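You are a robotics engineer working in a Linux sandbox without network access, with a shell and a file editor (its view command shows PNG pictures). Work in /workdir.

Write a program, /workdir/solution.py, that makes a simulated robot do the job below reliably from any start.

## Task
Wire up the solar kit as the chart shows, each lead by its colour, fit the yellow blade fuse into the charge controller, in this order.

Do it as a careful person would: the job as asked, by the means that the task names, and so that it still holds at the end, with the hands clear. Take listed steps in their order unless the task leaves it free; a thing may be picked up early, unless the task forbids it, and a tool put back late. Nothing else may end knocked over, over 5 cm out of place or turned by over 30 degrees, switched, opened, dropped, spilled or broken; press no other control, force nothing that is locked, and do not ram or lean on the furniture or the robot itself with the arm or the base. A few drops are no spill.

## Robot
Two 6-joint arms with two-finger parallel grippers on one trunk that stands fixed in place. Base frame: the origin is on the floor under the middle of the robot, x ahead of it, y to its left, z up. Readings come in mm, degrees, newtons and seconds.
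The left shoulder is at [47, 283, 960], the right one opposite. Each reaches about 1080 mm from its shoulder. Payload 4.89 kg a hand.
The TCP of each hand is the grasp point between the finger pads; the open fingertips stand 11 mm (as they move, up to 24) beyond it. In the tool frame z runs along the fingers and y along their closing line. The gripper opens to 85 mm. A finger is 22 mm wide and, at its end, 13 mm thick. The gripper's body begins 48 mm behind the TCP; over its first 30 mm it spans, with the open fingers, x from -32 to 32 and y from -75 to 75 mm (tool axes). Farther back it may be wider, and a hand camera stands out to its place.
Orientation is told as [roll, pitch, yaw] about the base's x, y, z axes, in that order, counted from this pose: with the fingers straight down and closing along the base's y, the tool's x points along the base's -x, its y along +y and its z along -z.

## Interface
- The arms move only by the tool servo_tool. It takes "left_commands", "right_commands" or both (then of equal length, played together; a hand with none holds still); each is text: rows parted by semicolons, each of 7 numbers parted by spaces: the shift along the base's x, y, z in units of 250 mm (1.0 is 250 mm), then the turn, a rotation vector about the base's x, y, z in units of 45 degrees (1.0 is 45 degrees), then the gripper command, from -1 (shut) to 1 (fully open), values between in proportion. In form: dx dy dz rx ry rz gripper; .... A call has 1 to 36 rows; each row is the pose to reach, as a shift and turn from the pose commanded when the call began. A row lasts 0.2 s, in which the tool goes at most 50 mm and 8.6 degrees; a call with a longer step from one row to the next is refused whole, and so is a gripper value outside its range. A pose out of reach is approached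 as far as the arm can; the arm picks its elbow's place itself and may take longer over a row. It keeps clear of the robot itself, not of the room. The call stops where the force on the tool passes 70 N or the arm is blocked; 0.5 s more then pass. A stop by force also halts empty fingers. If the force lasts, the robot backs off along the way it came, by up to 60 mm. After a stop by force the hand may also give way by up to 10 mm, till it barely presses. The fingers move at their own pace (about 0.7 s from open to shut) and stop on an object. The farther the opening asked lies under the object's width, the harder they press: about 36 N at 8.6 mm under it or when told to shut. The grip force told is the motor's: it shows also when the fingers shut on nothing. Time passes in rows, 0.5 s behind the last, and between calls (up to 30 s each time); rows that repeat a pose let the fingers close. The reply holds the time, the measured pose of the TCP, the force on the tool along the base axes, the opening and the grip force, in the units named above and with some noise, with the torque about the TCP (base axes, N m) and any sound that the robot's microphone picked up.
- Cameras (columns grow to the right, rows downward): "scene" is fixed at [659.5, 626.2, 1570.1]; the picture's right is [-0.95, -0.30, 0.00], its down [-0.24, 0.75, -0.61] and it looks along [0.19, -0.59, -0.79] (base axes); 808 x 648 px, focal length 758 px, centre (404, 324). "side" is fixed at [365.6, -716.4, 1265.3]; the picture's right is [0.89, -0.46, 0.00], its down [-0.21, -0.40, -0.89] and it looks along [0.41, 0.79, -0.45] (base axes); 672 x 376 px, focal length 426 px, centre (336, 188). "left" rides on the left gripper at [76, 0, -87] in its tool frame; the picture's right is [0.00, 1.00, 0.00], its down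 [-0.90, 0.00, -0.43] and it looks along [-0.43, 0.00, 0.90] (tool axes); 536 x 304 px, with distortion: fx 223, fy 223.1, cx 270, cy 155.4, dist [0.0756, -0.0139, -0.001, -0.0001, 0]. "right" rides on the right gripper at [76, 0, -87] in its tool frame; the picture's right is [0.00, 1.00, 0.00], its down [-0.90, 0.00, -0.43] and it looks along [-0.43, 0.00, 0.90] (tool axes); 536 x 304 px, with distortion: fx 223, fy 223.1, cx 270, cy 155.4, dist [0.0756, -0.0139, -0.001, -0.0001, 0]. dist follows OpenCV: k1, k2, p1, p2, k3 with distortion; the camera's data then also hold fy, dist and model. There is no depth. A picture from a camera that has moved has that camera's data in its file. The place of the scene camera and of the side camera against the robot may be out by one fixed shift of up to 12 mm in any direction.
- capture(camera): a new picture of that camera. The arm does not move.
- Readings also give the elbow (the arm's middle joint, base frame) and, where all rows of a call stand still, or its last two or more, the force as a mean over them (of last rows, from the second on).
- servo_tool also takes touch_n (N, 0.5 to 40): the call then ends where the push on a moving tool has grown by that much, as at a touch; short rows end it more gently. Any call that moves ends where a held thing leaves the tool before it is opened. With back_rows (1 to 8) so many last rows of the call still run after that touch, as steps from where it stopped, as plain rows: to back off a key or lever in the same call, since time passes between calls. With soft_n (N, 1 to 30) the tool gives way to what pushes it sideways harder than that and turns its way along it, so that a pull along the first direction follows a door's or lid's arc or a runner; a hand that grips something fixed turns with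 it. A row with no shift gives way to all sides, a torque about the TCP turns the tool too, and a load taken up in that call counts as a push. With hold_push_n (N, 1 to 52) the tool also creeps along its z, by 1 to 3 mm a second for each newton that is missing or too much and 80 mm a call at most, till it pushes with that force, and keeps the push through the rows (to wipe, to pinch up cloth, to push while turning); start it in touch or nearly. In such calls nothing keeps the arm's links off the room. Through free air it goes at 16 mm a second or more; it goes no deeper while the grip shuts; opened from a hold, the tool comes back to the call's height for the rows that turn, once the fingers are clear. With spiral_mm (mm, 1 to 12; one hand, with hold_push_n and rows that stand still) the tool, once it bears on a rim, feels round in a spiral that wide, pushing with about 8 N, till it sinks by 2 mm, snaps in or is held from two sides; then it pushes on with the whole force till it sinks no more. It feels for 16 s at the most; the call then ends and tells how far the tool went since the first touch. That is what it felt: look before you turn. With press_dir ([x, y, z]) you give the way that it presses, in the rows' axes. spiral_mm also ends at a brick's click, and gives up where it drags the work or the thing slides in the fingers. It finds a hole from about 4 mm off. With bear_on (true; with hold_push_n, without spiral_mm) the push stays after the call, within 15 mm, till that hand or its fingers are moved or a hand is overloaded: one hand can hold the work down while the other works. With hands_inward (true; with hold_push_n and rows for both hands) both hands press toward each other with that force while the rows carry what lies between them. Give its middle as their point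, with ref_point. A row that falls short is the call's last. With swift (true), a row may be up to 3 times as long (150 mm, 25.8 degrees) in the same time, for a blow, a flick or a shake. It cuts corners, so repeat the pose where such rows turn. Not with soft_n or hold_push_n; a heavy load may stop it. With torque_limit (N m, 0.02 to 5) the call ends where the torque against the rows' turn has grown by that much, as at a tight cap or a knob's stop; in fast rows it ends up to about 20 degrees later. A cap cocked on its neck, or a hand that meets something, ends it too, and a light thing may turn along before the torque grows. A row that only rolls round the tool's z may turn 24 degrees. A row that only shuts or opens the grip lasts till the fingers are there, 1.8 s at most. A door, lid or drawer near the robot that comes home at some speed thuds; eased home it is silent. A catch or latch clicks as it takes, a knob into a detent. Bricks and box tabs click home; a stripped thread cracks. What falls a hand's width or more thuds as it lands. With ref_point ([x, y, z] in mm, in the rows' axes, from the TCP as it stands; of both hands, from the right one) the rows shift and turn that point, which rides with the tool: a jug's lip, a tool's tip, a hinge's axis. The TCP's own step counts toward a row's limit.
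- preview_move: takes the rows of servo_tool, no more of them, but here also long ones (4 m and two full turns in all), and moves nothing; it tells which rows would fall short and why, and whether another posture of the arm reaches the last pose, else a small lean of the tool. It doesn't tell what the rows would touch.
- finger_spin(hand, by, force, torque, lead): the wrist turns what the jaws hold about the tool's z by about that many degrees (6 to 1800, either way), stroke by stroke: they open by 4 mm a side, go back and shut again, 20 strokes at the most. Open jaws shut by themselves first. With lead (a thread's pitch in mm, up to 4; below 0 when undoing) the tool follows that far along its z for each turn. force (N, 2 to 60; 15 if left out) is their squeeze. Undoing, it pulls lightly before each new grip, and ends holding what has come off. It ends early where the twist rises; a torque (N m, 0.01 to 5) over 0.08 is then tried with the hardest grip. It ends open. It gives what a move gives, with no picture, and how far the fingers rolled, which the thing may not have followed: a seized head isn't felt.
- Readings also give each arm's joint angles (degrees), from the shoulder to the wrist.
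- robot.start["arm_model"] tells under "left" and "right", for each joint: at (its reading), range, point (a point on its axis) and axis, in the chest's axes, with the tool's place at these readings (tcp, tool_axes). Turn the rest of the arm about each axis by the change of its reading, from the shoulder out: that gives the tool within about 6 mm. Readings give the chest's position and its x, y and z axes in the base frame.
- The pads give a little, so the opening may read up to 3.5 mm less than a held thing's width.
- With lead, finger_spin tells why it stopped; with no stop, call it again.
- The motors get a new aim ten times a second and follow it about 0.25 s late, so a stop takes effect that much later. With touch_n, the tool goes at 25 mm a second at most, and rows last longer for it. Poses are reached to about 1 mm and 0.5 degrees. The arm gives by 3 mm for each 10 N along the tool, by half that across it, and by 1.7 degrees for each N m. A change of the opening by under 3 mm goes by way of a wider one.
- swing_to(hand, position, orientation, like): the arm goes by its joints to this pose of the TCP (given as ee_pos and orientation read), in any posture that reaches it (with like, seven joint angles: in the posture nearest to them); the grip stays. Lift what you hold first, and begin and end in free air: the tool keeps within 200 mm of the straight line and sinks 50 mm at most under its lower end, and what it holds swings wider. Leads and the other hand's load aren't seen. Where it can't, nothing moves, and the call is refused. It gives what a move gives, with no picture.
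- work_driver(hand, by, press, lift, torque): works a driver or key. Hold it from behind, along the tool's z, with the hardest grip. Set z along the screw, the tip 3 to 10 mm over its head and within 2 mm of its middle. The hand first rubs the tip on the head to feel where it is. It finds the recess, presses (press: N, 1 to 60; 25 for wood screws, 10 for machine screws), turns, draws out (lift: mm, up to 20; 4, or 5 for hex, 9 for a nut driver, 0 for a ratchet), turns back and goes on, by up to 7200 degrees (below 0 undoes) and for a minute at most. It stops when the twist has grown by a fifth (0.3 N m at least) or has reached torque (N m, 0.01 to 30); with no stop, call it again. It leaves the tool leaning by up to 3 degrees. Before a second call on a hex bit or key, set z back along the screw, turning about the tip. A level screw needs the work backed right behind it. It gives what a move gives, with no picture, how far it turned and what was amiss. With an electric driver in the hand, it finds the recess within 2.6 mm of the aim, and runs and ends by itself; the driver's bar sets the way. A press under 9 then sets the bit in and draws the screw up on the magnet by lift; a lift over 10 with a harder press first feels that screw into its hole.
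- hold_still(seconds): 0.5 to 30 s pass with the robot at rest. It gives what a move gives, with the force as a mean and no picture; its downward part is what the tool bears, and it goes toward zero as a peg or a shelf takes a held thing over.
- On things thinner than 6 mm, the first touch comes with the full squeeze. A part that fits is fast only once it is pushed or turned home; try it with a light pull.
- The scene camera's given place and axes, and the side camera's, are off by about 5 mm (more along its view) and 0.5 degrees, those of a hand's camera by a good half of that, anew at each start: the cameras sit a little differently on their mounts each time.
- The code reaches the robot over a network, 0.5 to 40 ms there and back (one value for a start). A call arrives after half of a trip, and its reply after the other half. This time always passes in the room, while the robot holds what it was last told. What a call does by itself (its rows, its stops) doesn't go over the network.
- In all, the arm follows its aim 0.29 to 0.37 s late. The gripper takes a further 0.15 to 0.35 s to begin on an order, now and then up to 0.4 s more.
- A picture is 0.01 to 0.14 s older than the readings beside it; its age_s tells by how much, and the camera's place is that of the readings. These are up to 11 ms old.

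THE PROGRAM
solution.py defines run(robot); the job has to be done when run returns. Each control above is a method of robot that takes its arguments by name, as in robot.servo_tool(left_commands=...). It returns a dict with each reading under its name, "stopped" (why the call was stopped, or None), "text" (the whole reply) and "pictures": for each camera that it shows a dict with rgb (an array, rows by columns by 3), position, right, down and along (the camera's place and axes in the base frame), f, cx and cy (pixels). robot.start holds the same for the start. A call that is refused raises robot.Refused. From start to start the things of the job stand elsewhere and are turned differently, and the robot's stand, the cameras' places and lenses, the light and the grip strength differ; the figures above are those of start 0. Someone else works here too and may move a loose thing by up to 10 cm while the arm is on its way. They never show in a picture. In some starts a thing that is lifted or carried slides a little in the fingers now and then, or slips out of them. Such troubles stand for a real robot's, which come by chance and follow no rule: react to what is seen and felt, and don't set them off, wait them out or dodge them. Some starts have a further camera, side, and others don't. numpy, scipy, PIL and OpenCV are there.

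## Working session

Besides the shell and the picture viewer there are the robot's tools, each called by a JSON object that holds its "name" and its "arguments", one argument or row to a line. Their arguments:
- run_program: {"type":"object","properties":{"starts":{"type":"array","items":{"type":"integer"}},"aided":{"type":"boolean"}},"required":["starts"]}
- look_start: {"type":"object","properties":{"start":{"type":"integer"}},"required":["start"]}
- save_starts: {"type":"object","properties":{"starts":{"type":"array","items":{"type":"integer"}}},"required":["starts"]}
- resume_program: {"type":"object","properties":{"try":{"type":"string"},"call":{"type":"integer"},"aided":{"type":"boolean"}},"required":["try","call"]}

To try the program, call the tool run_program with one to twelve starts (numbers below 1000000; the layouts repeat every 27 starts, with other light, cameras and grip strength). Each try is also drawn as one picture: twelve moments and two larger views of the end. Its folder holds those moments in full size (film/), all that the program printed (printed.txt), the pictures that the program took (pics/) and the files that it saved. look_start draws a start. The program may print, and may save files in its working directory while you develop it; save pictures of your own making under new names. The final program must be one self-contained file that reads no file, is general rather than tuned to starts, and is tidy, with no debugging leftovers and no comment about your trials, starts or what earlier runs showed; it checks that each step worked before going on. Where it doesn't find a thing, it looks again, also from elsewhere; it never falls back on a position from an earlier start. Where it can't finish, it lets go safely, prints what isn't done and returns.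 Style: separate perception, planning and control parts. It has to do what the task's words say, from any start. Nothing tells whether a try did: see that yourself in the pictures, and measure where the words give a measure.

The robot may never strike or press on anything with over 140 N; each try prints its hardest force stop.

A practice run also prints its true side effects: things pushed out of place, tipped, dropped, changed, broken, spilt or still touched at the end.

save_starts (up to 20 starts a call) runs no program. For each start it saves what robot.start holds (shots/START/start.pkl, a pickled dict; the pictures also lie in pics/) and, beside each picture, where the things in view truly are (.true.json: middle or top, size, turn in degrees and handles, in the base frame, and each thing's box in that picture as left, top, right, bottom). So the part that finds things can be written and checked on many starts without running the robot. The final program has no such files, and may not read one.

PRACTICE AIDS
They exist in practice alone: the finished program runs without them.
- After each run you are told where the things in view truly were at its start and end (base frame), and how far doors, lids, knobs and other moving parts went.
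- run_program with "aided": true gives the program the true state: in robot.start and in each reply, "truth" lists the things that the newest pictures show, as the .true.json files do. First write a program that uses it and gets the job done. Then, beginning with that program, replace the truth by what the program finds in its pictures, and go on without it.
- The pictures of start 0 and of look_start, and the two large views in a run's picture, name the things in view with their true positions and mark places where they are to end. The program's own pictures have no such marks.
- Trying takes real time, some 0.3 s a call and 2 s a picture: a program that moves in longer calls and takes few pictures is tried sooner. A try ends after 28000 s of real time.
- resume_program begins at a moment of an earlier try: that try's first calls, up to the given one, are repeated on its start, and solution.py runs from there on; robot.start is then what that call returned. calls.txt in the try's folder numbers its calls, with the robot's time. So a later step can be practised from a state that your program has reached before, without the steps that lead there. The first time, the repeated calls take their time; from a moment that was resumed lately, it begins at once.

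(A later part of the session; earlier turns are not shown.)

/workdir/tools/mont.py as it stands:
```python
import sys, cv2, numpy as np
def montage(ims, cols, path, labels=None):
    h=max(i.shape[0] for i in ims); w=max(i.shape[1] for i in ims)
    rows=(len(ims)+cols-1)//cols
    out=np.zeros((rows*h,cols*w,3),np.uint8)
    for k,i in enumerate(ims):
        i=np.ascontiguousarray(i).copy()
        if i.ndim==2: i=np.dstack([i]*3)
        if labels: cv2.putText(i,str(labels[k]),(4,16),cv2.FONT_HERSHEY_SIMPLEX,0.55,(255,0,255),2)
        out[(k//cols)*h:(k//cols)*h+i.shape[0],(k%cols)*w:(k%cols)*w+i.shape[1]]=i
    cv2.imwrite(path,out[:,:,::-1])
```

View /workdir/tmp/o1.png

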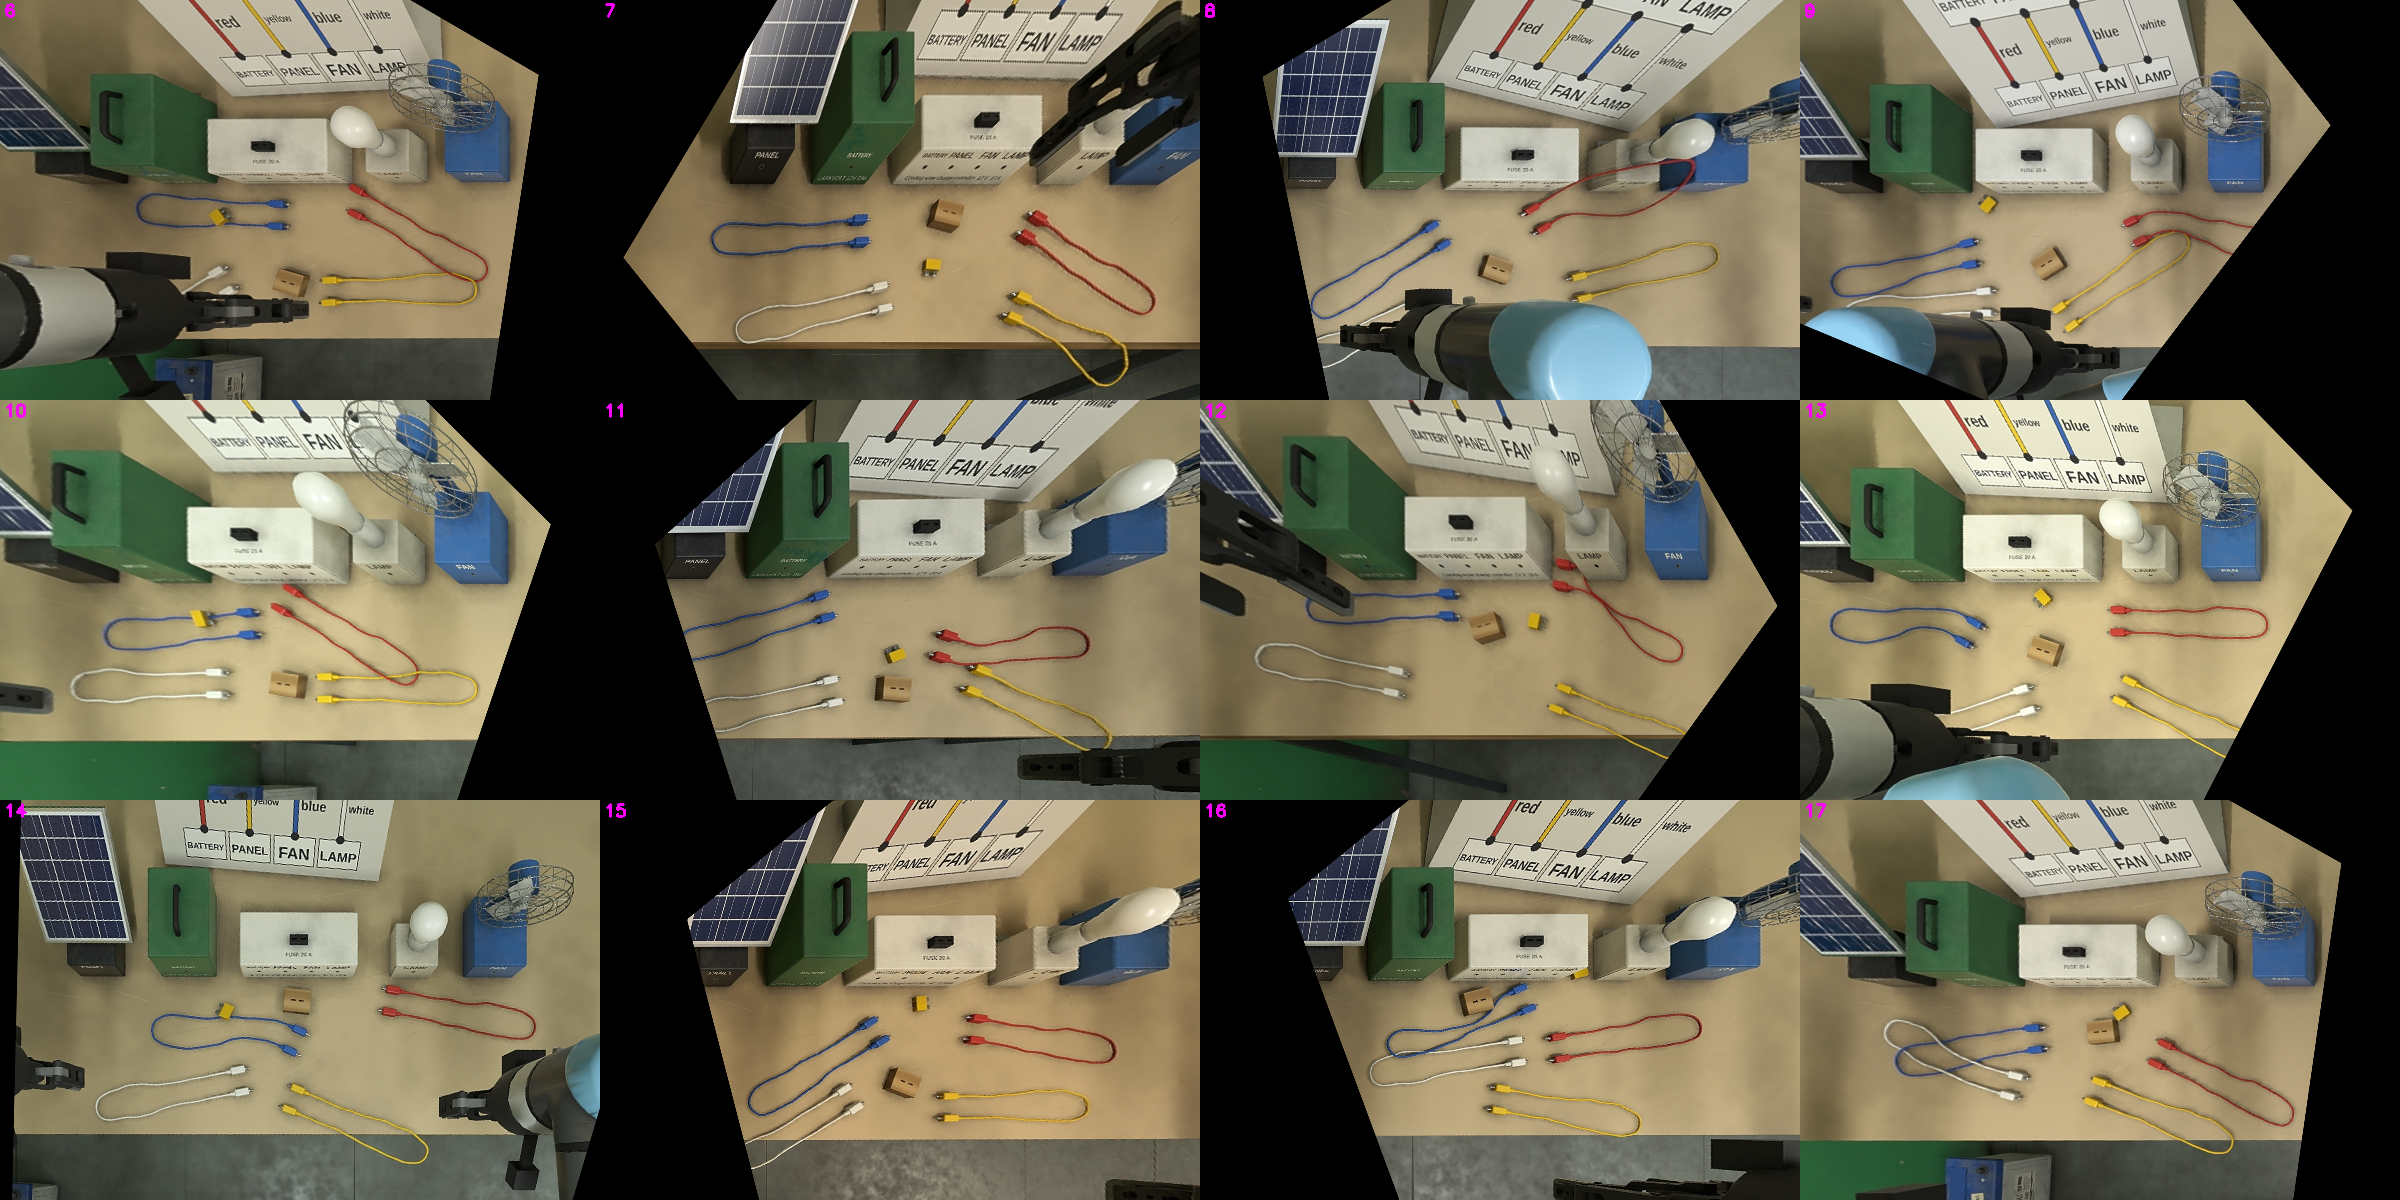

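View /workdir/tmp/o2.png

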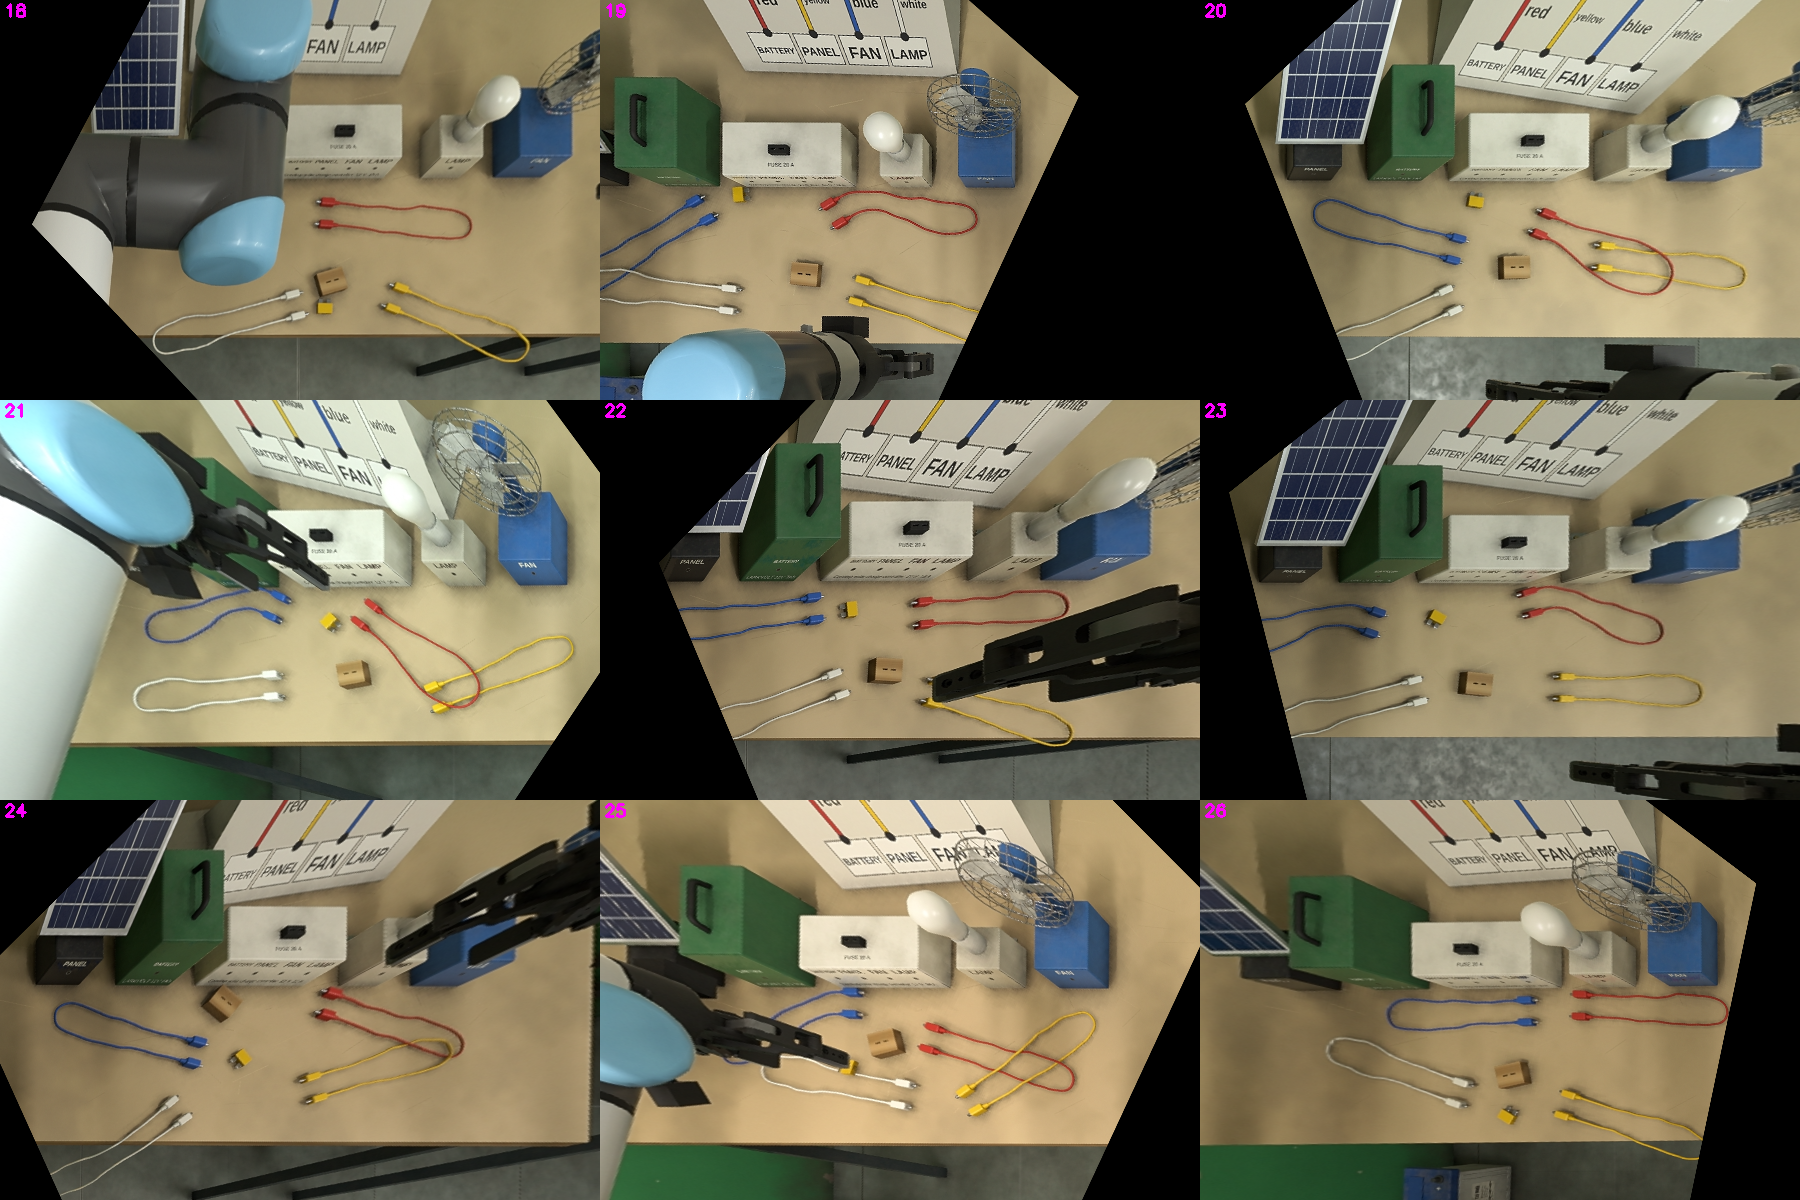

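```bash
cd /workdir; mkdir -p exp; cat > exp/base.py <<'EOF'
import math, pickle, time
import numpy as np, cv2
from scipy.spatial.transform import Rotation as Rot

DOWN = np.diag([-1.0, 1.0, -1.0])
def rot(axis, deg): return Rot.from_euler(axis, deg, degrees=True).as_matrix()
def tool_R(yaw, tilt=0.0, roll=0.0):
    """fingers lean toward heading yaw by tilt; camera behind"""
    return rot('z', yaw) @ rot('x', roll) @ rot('y', -tilt) @ DOWN
def rpy_R(o): return Rot.from_euler('xyz', o, degrees=True).as_matrix() @ DOWN
def R_rpy(R): return Rot.from_matrix(R @ DOWN.T).as_euler('xyz', degrees=True)

class Bot:
    def __init__(s, robot):
        s.r = robot; s.last = robot.start; s.grip = {h: (1.0 if robot.start[h+'_opening']>80 else robot.start[h+'_opening']/42.5-1) for h in ('left','right')}; s.n = 0; s.log=[]
    def pose(s, h): return np.array(s.last[h+'_ee_pos'], float), rpy_R(s.last[h+'_orientation'])
    def note(s, r):
        s.last = {**s.last, **r}; return r
    def move(s, h, p=None, R=None, width=None, step=40.0, turn=8.0, hold=1, **kw):
        p0, R0 = s.pose(h)
        p = p0 if p is None else np.array(p, float); R = R0 if R is None else R
        if width is not None: s.grip[h] = float(np.clip(width/42.5-1, -1, 1))
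        rv = Rot.from_matrix(R @ R0.T).as_rotvec(degrees=True)
        n = max(1, math.ceil(np.linalg.norm(p-p0)/step), math.ceil(np.linalg.norm(rv)/turn))
        done = 0
        while done < n:
            m = min(n-done, 36-hold)
            rows = [np.r_[(p-p0)*k/n/250, rv*k/n/45, s.grip[h]] for k in range(1, m+1)]
            rows += [rows[-1]]*hold
            r = s.note(s.r.servo_tool(**{h+'_commands': '; '.join(' '.join('%.5f' % v for v in row) for row in rows)}, **kw))
            done += m
            if r['stopped']: print('STOP', r['stopped']); break
        return r
    def shift(s, h, d, rv=(0,0,0), n=1, hold=1, width=None, **kw):
        if width is not None: s.grip[h] = float(np.clip(width/42.5-1, -1, 1))
        rows = [np.r_[np.array(d)*k/n/250, np.array(rv)*k/n/45, s.grip[h]] for k in range(1, n+1)]
        rows += [rows[-1]]*hold
        return s.note(s.r.servo_tool(**{h+'_commands': '; '.join(' '.join('%.5f' % v for v in row) for row in rows)}, **kw))
    def snap(s, cam, name=''):
        r = s.r.capture(camera=cam)
        pic = dict(r['pictures'][cam]); pic['name']=name; pic['cam']=cam; pic['truth']=r.get('truth')
        pic['state']={k:v for k,v in s.last.items() if k not in ('pictures','text','arm_model','truth')}
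        s.log.append(pic); pickle.dump(s.log, open('snaps.pkl','wb'))
        return pic
    def show(s, h, tag=''):
        l=s.last
        print(tag, h, l[h+'_ee_pos'], l[h+'_orientation'], 'F', l[h+'_ft_force'], 'M', l[h+'_moment'], 'open', l[h+'_opening'], l[h+'_grasp_force'], 'stop', l['stopped'])
EOF
cat > exp/e1.py <<'EOF'
def run(robot):
    print([m for m in dir(robot) if not m.startswith('_')])
    b = Bot(robot)
    y0 = 50
    r = b.move('right', [500,-350,1100], tool_R(0,0)); print(r['text']); print(r.keys(), r['pictures'].keys())
    for name,p,R in [('over',[760,y0,950],tool_R(0,0)),('chart',[800,y0,950],tool_R(0,40)),('ctl',[800,y0,810],tool_R(0,35)),('bat',[800,y0+230,810],tool_R(0,35)),('pan',[800,y0+400,810],tool_R(0,35))]:
        b.move('left', p, R); b.show('left', name); b.snap('left', name)
    r=robot.capture(camera='scene'); print(r['text'], r.keys())
    b.move('left',[780,y0+200,950],tool_R(0,30))
    b.move('left',[920,y0,860],tool_R(0,25)); b.show('left'); b.snap('left','holder')
    b.move('left',[780,y0,950],tool_R(0,0))
    b.move('left',[844,78,800],tool_R(0,0)); b.show('left'); b.snap('left','fuse')
    b.move('left',[657,46,800],tool_R(0,0)); b.show('left'); b.snap('left','rest')
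    b.move('left',[500,350,1100],tool_R(0,0))
    b.move('right',[700,-250,900],tool_R(0,20))
    for name,p,R in [('lamp',[800,y0-220,810],tool_R(0,35)),('fan',[800,y0-385,810],tool_R(0,35))]:
        b.move('right', p, R); b.show('right', name); b.snap('right', name)
    b.move('right',[800,-100,790],tool_R(0,0)); b.show('right'); b.snap('right','plugs')
    print(robot.preview_move(right_commands='1 1 0 0 0 0 1; 2 2 0 0 0 0 1'))
EOF
cat exp/base.py exp/e1.py > solution.py
```

```text
(no output)
```

{"name": "run_program", "arguments": {
  "starts": [1],
  "aided": true
}}

```text
start 1: the program ran to its end; ended at 35 s after 29 calls; force stops 0; side effects: none; picture: runs/003_start1/film.png
truly, at the start (base frame, mm): yellow kit lead middle [682.0, -243.0, 743.0]; yellow barrel plug middle [655.0, -83.0, 747.0], turned 92.0 degrees; yellow barrel plug middle [699.0, -81.0, 747.0], turned 77.0 degrees; red kit lead middle [785.0, -245.0, 743.0]; red barrel plug middle [788.0, -83.0, 747.0], turned 109.0 degrees; red barrel plug middle [831.0, -90.0, 747.0], turned 58.0 degrees; white kit lead middle [608.0, 382.0, 742.0]; white barrel plug middle [660.0, 228.0, 747.0], turned 160.0 degrees; white barrel plug middle [699.0, 248.0, 747.0], turned 169.0 degrees; blue kit lead middle [813.0, 352.0, 743.0]; blue barrel plug middle [811.0, 190.0, 747.0], turned 114.0 degrees; blue barrel plug middle [855.0, 195.0, 747.0], turned 94.0 degrees; yellow blade fuse middle [844.0, 78.0, 744.0], turned -12.0 degrees; charge controller middle [941.0, 50.0, 779.0], turned -90.0 degrees; fuse rest middle [657.0, 46.0, 748.0], turned -103.0 degrees
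truly, at the end (base frame, mm): yellow kit lead middle [682.0, -243.0, 743.0]; yellow barrel plug middle [655.0, -83.0, 747.0], turned 92.0 degrees; yellow barrel plug middle [699.0, -81.0, 747.0], turned 77.0 degrees; red kit lead middle [785.0, -245.0, 743.0]; red barrel plug middle [788.0, -83.0, 747.0], turned 109.0 degrees; red barrel plug middle [831.0, -90.0, 747.0], turned 58.0 degrees; white kit lead middle [608.0, 382.0, 742.0]; white barrel plug middle [660.0, 228.0, 747.0], turned 160.0 degrees; white barrel plug middle [699.0, 248.0, 747.0], turned 169.0 degrees; blue kit lead middle [813.0, 352.0, 743.0]; blue barrel plug middle [811.0, 190.0, 747.0], turned 114.0 degrees; blue barrel plug middle [855.0, 195.0, 747.0], turned 94.0 degrees; yellow blade fuse middle [844.0, 78.0, 744.0], turned -12.0 degrees; charge controller middle [941.0, 50.0, 779.0], turned -90.0 degrees; fuse rest middle [657.0, 46.0, 748.0], turned -103.0 degrees; wiring chart middle [1156.0, 59.0, 873.0], turned -97.0 degrees
 'yellow kit lead', 'centre': [682.0, -243.0, 743.0], 'corners': [[665.0, -363.0, 742.0], [701.0, -364.0, 742.0], [700.0, -103.0, 747.0], [656.0, -105.0, 747.0]], 'top_z': 747.0}, {'name': 'yellow barrel plug', 'centre': [655.0, -83.0, 747.0], 'size': [14.0, 14.0, 48.0], 'yaw': 92.0, 'tilt': 90, 'foot_top_z': [740.0, 754.0]}, {'name': 'yellow barrel plug', 'centre': [699.0, -81.0, 747.0], 'size': [14.0, 14.0, 48.0], 'yaw': 77.0, 'tilt': 90, 'foot_top_z': [740.0, 754.0]}, {'name': 'red kit lead', 'centre': [785.0, -245.0, 743.0], 'corners': [[782.0, -369.0, 742.0], [828.0, -111.0, 747.0], [784.0, -105.0, 747.0], [748.0, -366.0, 742.0]], 'top_z': 747.0}, {'name': 'red barrel plug', 'centre': [788.0, -83.0, 747.0], 'size': [14.0, 14.0, 48.0], 'yaw': 109.0, 'tilt':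 90, 'foot_top_z': [740.0, 754.0]}, {'name': 'red barrel plug', 'centre': [831.0, -90.0, 747.0], 'size': [14.0, 14.0, 48.0], 'yaw': 58.0, 'tilt': 90, 'foot_top_z': [740.0, 754.0]}, {'name': 'white kit lead', 'centre': [608.0, 382.0, 742.0], 'corners': [[650.0, 248.0, 747.0], [689.0, 268.0, 747.0], [572.0, 496.0, 742.0], [536.0, 481.0, 740.0]], 'top_z': 747.0}, {'name': 'white barrel plug', 'centre': [660.0, 228.0, 747.0], 'size': [14.0, 14.0, 48.0], 'yaw': 160.0, 'tilt': 90, 'foot_top_z': [740.0, 754.0]}, {'name': 'white barrel plug', 'centre': [699.0, 248.0, 747.0], 'size': [14.0, 14.0, 48.0], 'yaw': 169.0, 'tilt': 90, 'foot_top_z': [740.0, 754.0]}, {'name': 'blue kit lead', 'centre': [813.0, 352.0, 743.0], 'corners': [[808.0, 211.0, 747.0], [852.0, 217.0, 747.0], [817.0, 473.0, 742.0], [779.0, 467.0, 742.0]], 'top_z': 747.0}, {'name': 'blue barrel plug', 'centre': [811.0, 190.0, 747.0], 'size': [14.0, 14.0, 48.0], 'yaw': 114.0, 'tilt': 90, 'foot_top_z': [740.0, 754.0]}, {'name': 'blue barrel plug', 'centre': [855.0, 195.0, 747.0], 'size': [14.0, 14.0, 48.0], 'yaw': 94.0, 'tilt': 90, 'foot_top_z': [740.0, 754.0]}, {'name': 'yellow blade fuse', 'centre': [844.0, 78.0, 744.0], 'size': [29.0, 9.0, 30.0], 'yaw': -12.0, 'tilt': 90, 'foot_top_z': [740.0, 749.0]}, {'name': 'charge controller', 'centre': [941.0, 50.0, 779.0], 'size': [220.0, 122.0, 78.0], 'yaw': -90.0, 'tilt': 0, 'foot_top_z': [740.0, 818.0]}, {'name': 'fuse rest', 'centre': [657.0, 46.0, 748.0], 'size': [52.0, 44.0, 16.0], 'yaw': -103.0, 'tilt': 0, 'foot_top_z': [740.0, 756.0]}, {'name': 'wiring chart', 'centre': [1156.0, 59.0, 873.0], 'size': [420.0, 193.0, 265.0], 'yaw': -97.0, 'tilt': 0, 'foot_top_z': [740.0, 1005.0]}], 'pictures': {}}
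```

```bash
cd /workdir; ls runs/003_start1 runs/003_start1/*/; cut -c1-700 runs/003_start1/printed.txt; cat runs/003_start1/calls.txt | cut -c1-200 | head; python3 - <<'EOF'
import pickle,sys,cv2,glob
sys.path.insert(0,'tools')
from mont import montage
L=pickle.load(open(glob.glob('runs/003_start1/**/snaps.pkl',recursive=True)[0],'rb'))
montage([cv2.resize(p['rgb'],None,fx=1.5,fy=1.5,interpolation=cv2.INTER_CUBIC) for p in L],3,'tmp/a.png',[p['name'] for p in L])
EOF
```

```text
runs/003_start1:
calls.txt
film
film.png
pics
printed.txt
snaps.pkl
solution.py

runs/003_start1/film/:
00_0s.png
01_7s.png
02_7s.png
03_13s.png
04_13s.png
05_13s.png
06_20s.png
07_20s.png
08_27s.png
09_33s.png
10_33s.png
11_35s.png

runs/003_start1/pics/:
000_left.json
000_left.png
000_right.json
000_right.png
000_scene.json
000_scene.png
000_side.json
000_side.png
003_left.json
003_left.png
006_left.json
006_left.png
008_left.json
008_left.png
010_left.json
010_left.png
013_left.json
013_left.png
014_scene.json
014_scene.png
017_left.json
017_left.png
021_left.json
021_left.png
023_left.json
023_left.png
028_right.json
028_right.png
031_right.json
031_right.png
033_right.json
033_right.png
['Refused', 'start']
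clock: 2.0
left_ee_pos: [533.6, 294.2, 1121.7]
left_orientation: [0.0, 0.0, -0.1]
left_ft_force: [0.9, 0.2, 1.2]
left_moment: [0.01, 0.01, 0.0]
left_opening: 85.3
left_grasp_force: 0.0
left_joint angles: [-1.0, -2.7, 0.0, 95.8, 93.1, 90.0, -1.1]
left_elbow: [41.4, 413.3, 1385.6]
right_ee_pos: [500.1, -348.7, 1100.6]
right_orientation: [0.0, 0.0, -0.1]
right_ft_force: [0.1, 0.4, 0.4]
right_moment: [0.01, -0.02, 0.01]
right_opening: 85.3
right_grasp_force: 0.1
right_joint angles: [-8.3, -8.8, 0.0, 104.3, 95.5, 89.9, -8.3]
right_elbow: [-1.9, -403.1, 1378.1]
right joints allow a turn about the tool's z of: [180.0, -160.0]
chest position: [0.0, 0.0, 960.1]
chest axes: [[1.0, -0.0001, 0.0], [0.0001, 1.0, 0.0], [0.0, 0.0, 1.0]]
dict_keys(['stopped', 'text', 'clock', 'left_ee_pos', 'left_orientation', 'left_ft_force', 'left_moment', 'left_opening', 'left_grasp_force', 'left_joint angles', 'left_elbow', 'right_ee_pos', 'right_orientation', 'right_ft_force', 'right_moment', 'right_opening', 'right_grasp_force', 'right_joint angles', 'right_elbow', "right joints allow a turn about the tool's z of", 'chest position', 'chest axes', 'truth', 'pictures']) dict_keys([])
over left [758.0, 50.1, 950.5] [0.0, 0.1, -0.1] F [0.1, 0.3, 0.4] M [-0.01, 0.01, -0.02] open 85.3 0.0 stop None
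chart left [803.1, 50.5, 949.8] [-0.3, -40.2, 0.4] F [0.3, -0.7, 0.0] M [-0.01, 0.03, 0.02] open 85.3 0.0 stop None
ctl left [796.9, 51.0, 811.1] [0.1, -35.0, 0.1] F [-0.5, -0.7, 0.1] M [0.02, 0.02, -0.02] open 85.3 0.1 stop None
bat left [801.7, 276.9, 805.1] [0.0, -35.1, -0.4] F [0.1, 1.3, -0.7] M [-0.04, 0.0, -0.01] open 85.3 0.1 stop None
pan left [798.9, 449.5, 814.6] [0.1, -35.1, 0.1] F [1.0, 0.2, -0.2] M [0.0, 0.0, 0.0] open 85.3 0.0 stop None
taken dict_keys(['stopped', 'text', 'taken', 'truth', 'pictures'])
 left [919.6, 49.4, 859.8] [-0.3, -25.4, 0.3] F [-0.5, -0.1, -0.8] M [-0.01, -0.04, 0.03] open 85.3 0.1 stop None
 left [842.5, 77.4, 799.9] [0.0, 0.3, 0.0] F [-0.4, -0.6, -0.4] M [-0.03, -0.03, 0.0] open 85.3 0.2 stop None
 left [660.7, 47.4, 802.4] [-0.1, -0.1, 0.0] F [0.2, -0.2, -0.4] M [0.01, 0.03, 0.01] open 85.3 0.0 stop None
lamp right [798.9, -172.2, 810.6] [0.0, -34.9, 0.1] F [-0.3, 0.3, 0.2] M [0.03, 0.01, 0.0] open 85.3 0.1 stop None
fan right [801.9, -335.0, 806.8] [0.0, -34.9, 0.1] F [-0.3, -0.3, -0.4] M [0.02, 0.0, 0.01] open 85.3 0.0 stop None
 right [798.0, -101.4, 793.7] [0.1, -0.2, -0.1] F [0.6, 0.5, 0.1] M [0.02, -0.03, 0.0] open 85.3 0.1 stop None
{'stopped': None, 'text': 'right hand would fall short: row 1, 2 (row 1: joint 3 at its end (1 is at the shoulder); short by 225.0 mm and 0.0 degrees; no clear posture reaches the last pose from here)', 'right hand would fall short': 'row 1, 2 (row 1: joint 3 at its end (1 is at the shoulder); short by 225.0 mm and 0.0 degrees; no clear posture reaches the last pose from here)', 'truth': [{'name': 'yellow kit lead', 'centre': [682.0, -243.0, 743.0], 'corners': [[665.0, -363.0, 742.0], [701.0, -364.0, 742.0], [700.0, -103.0, 747.0], [656.0, -105.0, 747.0]], 'top_z': 747.0}, {'name': 'yellow barrel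 plug', 'centre': [655.0, -83.0, 747.0], 'size': [14.0, 14.0, 48.0], 'yaw': 92.0, 'tilt': 90, 'fo
1 2.0 s servo_tool
2 4.9 s servo_tool
3 4.9 s capture
4 7.0 s servo_tool
5 7.0 s capture
6 8.7 s servo_tool
7 8.8 s capture
8 10.9 s servo_tool
9 10.9 s capture
10 12.9 s servo_tool
```

View /workdir/tmp/a.png

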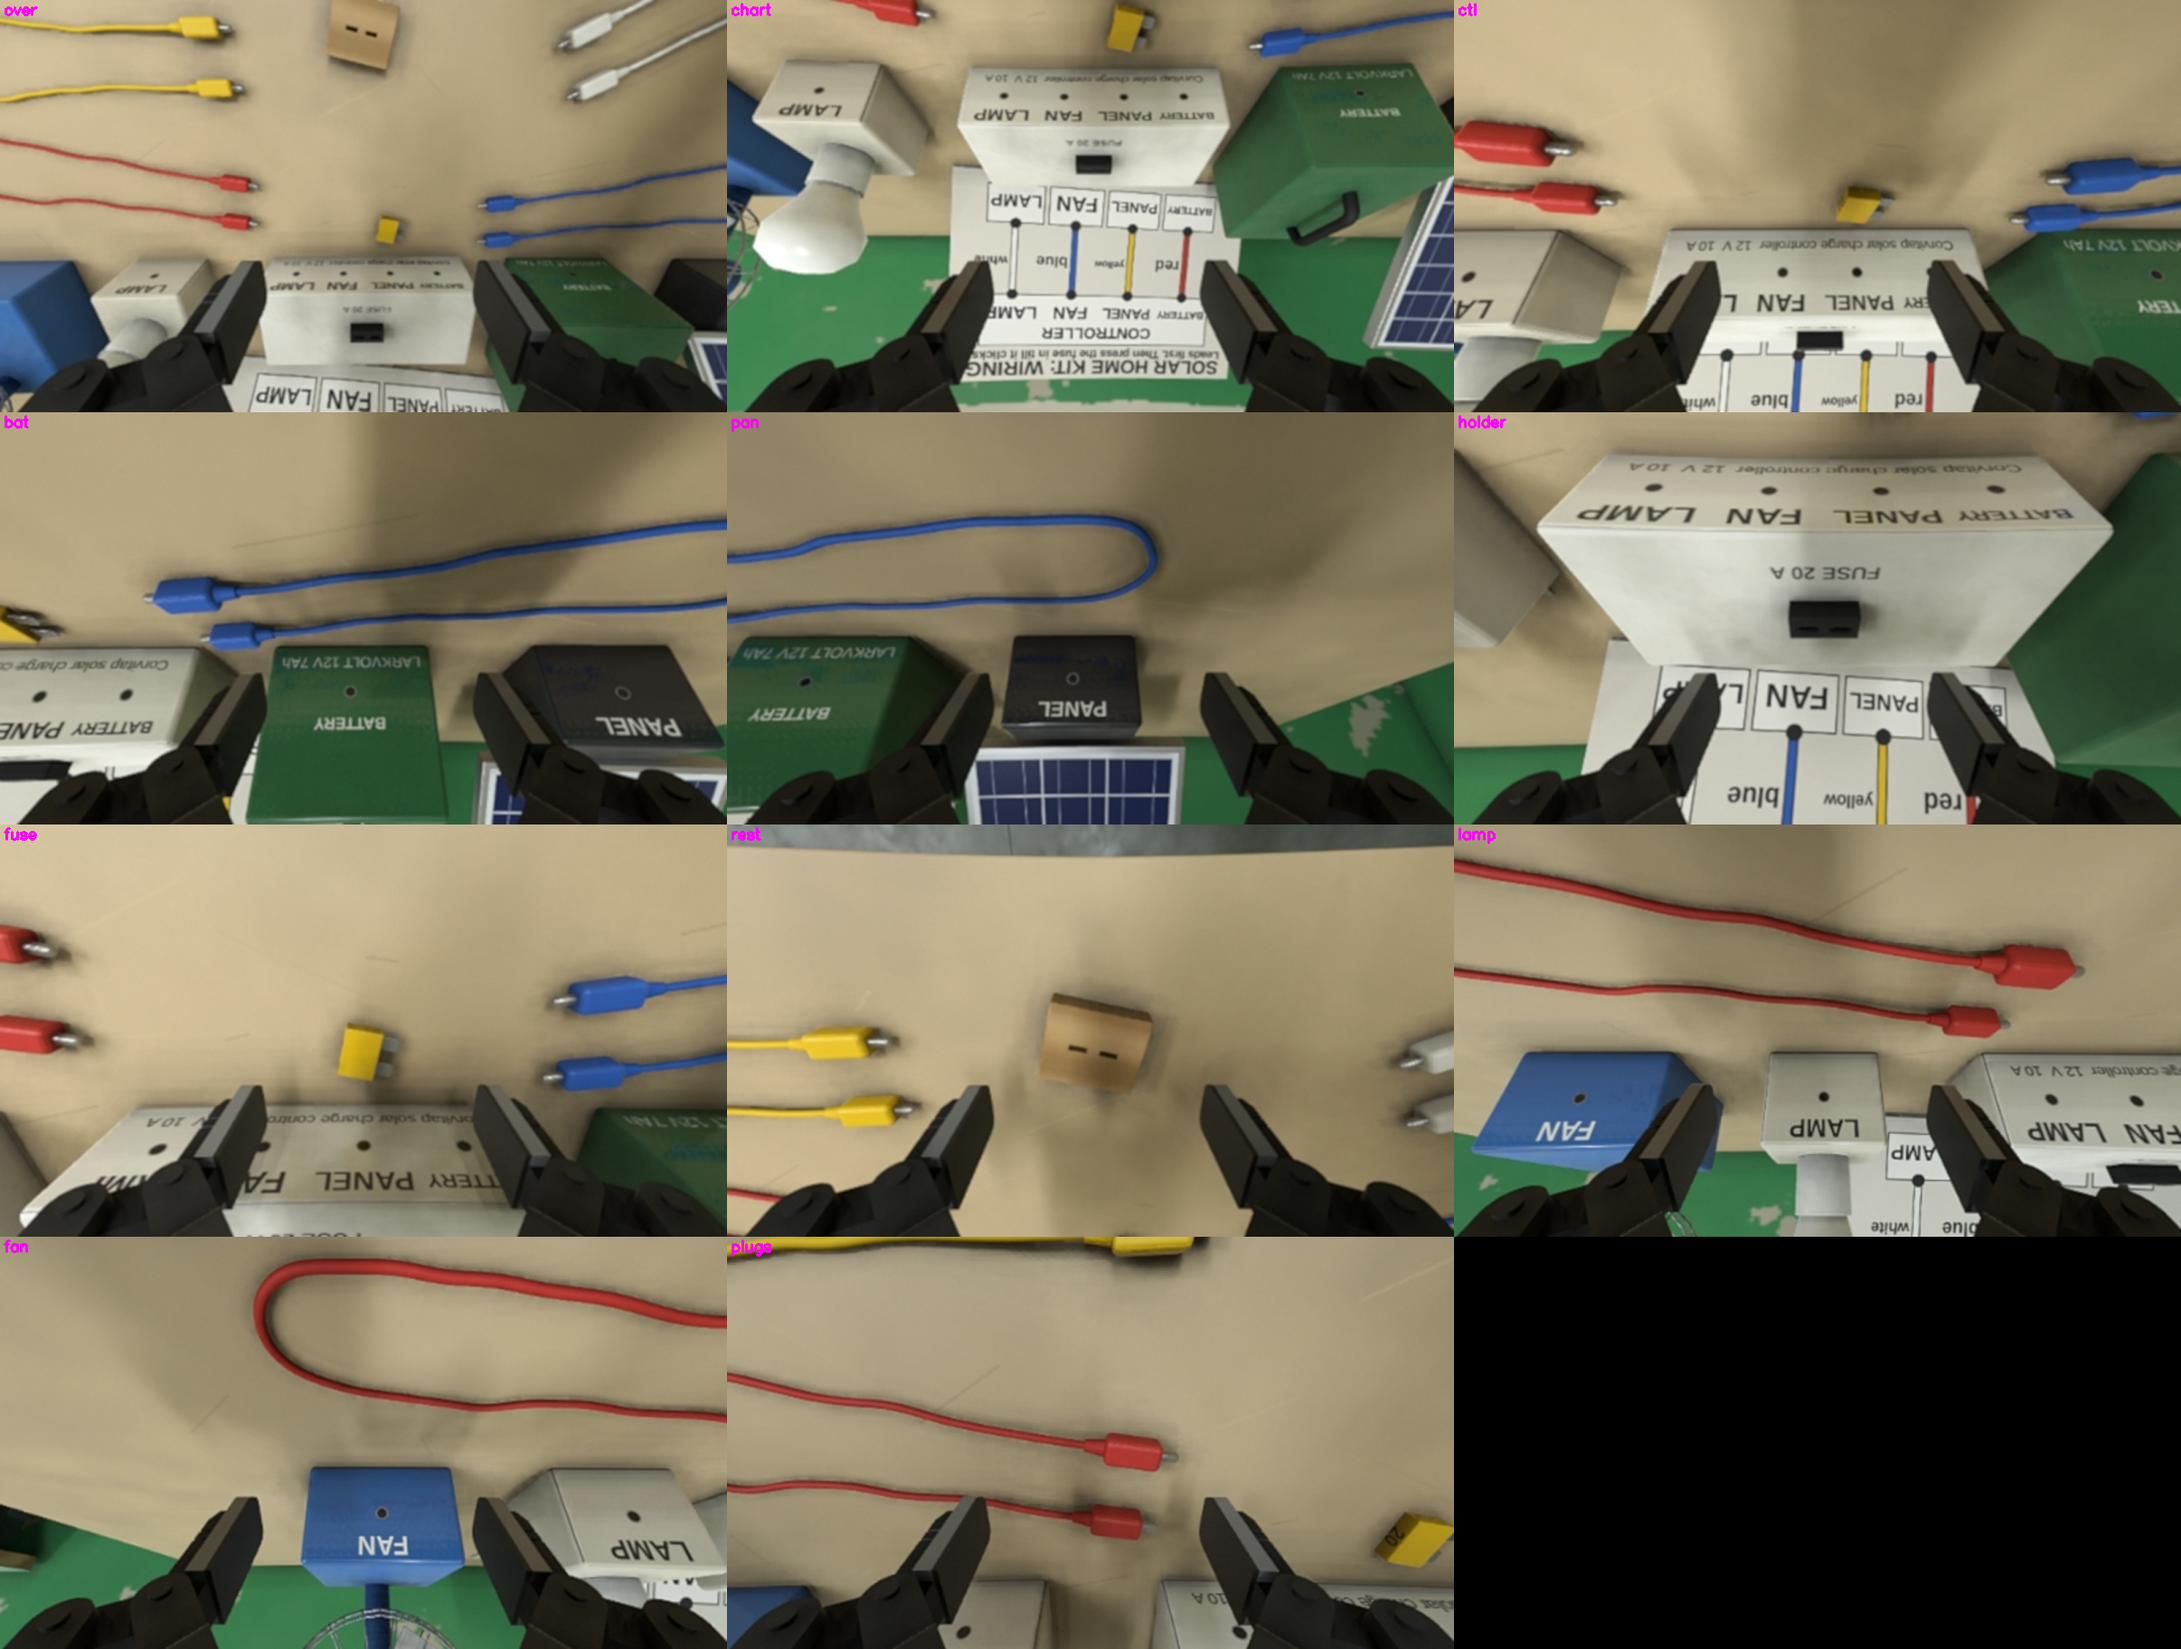

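```bash
cd /workdir; cat > tools/geo.py <<'EOF'
import numpy as np, cv2, pickle, glob, json
def project(p, P):
    d=np.asarray(P,float)-p['position']
    z=d@p['along']; x=d@p['right']/z; y=d@p['down']/z
    if 'dist' in p:
        k1,k2,p1,p2,k3=p['dist']; r2=x*x+y*y; g=1+k1*r2+k2*r2**2+k3*r2**3
        x,y=x*g+2*p1*x*y+p2*(r2+2*x*x), y*g+p1*(r2+2*y*y)+2*p2*x*y
        bad=(r2>2.5)|(z<=0)
    else: bad=z<=0
    uv=np.stack([p['cx']+p['f']*x, p['cy']+p.get('fy',p['f'])*y],-1)
    uv[bad]=-1000
    return uv
def rectify(p, o, ex, ey, w, h, s, grid=10, off=0.0):
    a=(np.arange(int(w*s))+0.0)/s-w/2; b=(np.arange(int(h*s))+0.0)/s-h/2
    P=np.array(o,float)+a[None,:,None]*np.array(ex,float)+b[:,None,None]*np.array(ey,float)
    uv=(project(p,P)+off).astype('f4')
    im=cv2.remap(p['rgb'],uv[...,0],uv[...,1],cv2.INTER_CUBIC)
    if grid:
        for k in range(-50,51):
            x=int(round((w/2+k*grid)*s)); y=int(round((h/2+k*grid)*s))
            c=(255,0,255) if k==0 else (0,255,255)
            if 0<=x<im.shape[1]: im[::4,x]=c
            if 0<=y<im.shape[0]: im[y,::4]=c
    return im
def snaps(run):
    return pickle.load(open(glob.glob(f'/workdir/runs/{run}*/snaps.pkl')[0],'rb'))
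EOF
python3 - <<'EOF'
import sys; sys.path.insert(0,'tools')
from geo import *; from mont import montage
L={p['name']:p for p in snaps('003')}
ims=[]
for n,y in [('ctl',50),('bat',280),('pan',450),('lamp',-170),('fan',-335)]:
    ims.append(rectify(L[n],[880,y,780],[0,-1,0],[0,0,-1],240,120,2.5))
ims.append(rectify(L['holder'],[941,50,818],[0,-1,0],[-1,0,0],80,40,7.5,5))
ims.append(rectify(L['fuse'],[844,78,749],[0,-1,0],[-1,0,0],80,40,7.5,5))
ims.append(rectify(L['plugs'],[788,-83,747],[0,-1,0],[-1,0,0],80,40,7.5,5))
ims.append(rectify(L['holder'],[880,50,780],[0,-1,0],[0,0,-1],240,120,2.5))
montage(ims,3,'tmp/a.png')
EOF
```

```text
(no output)
```

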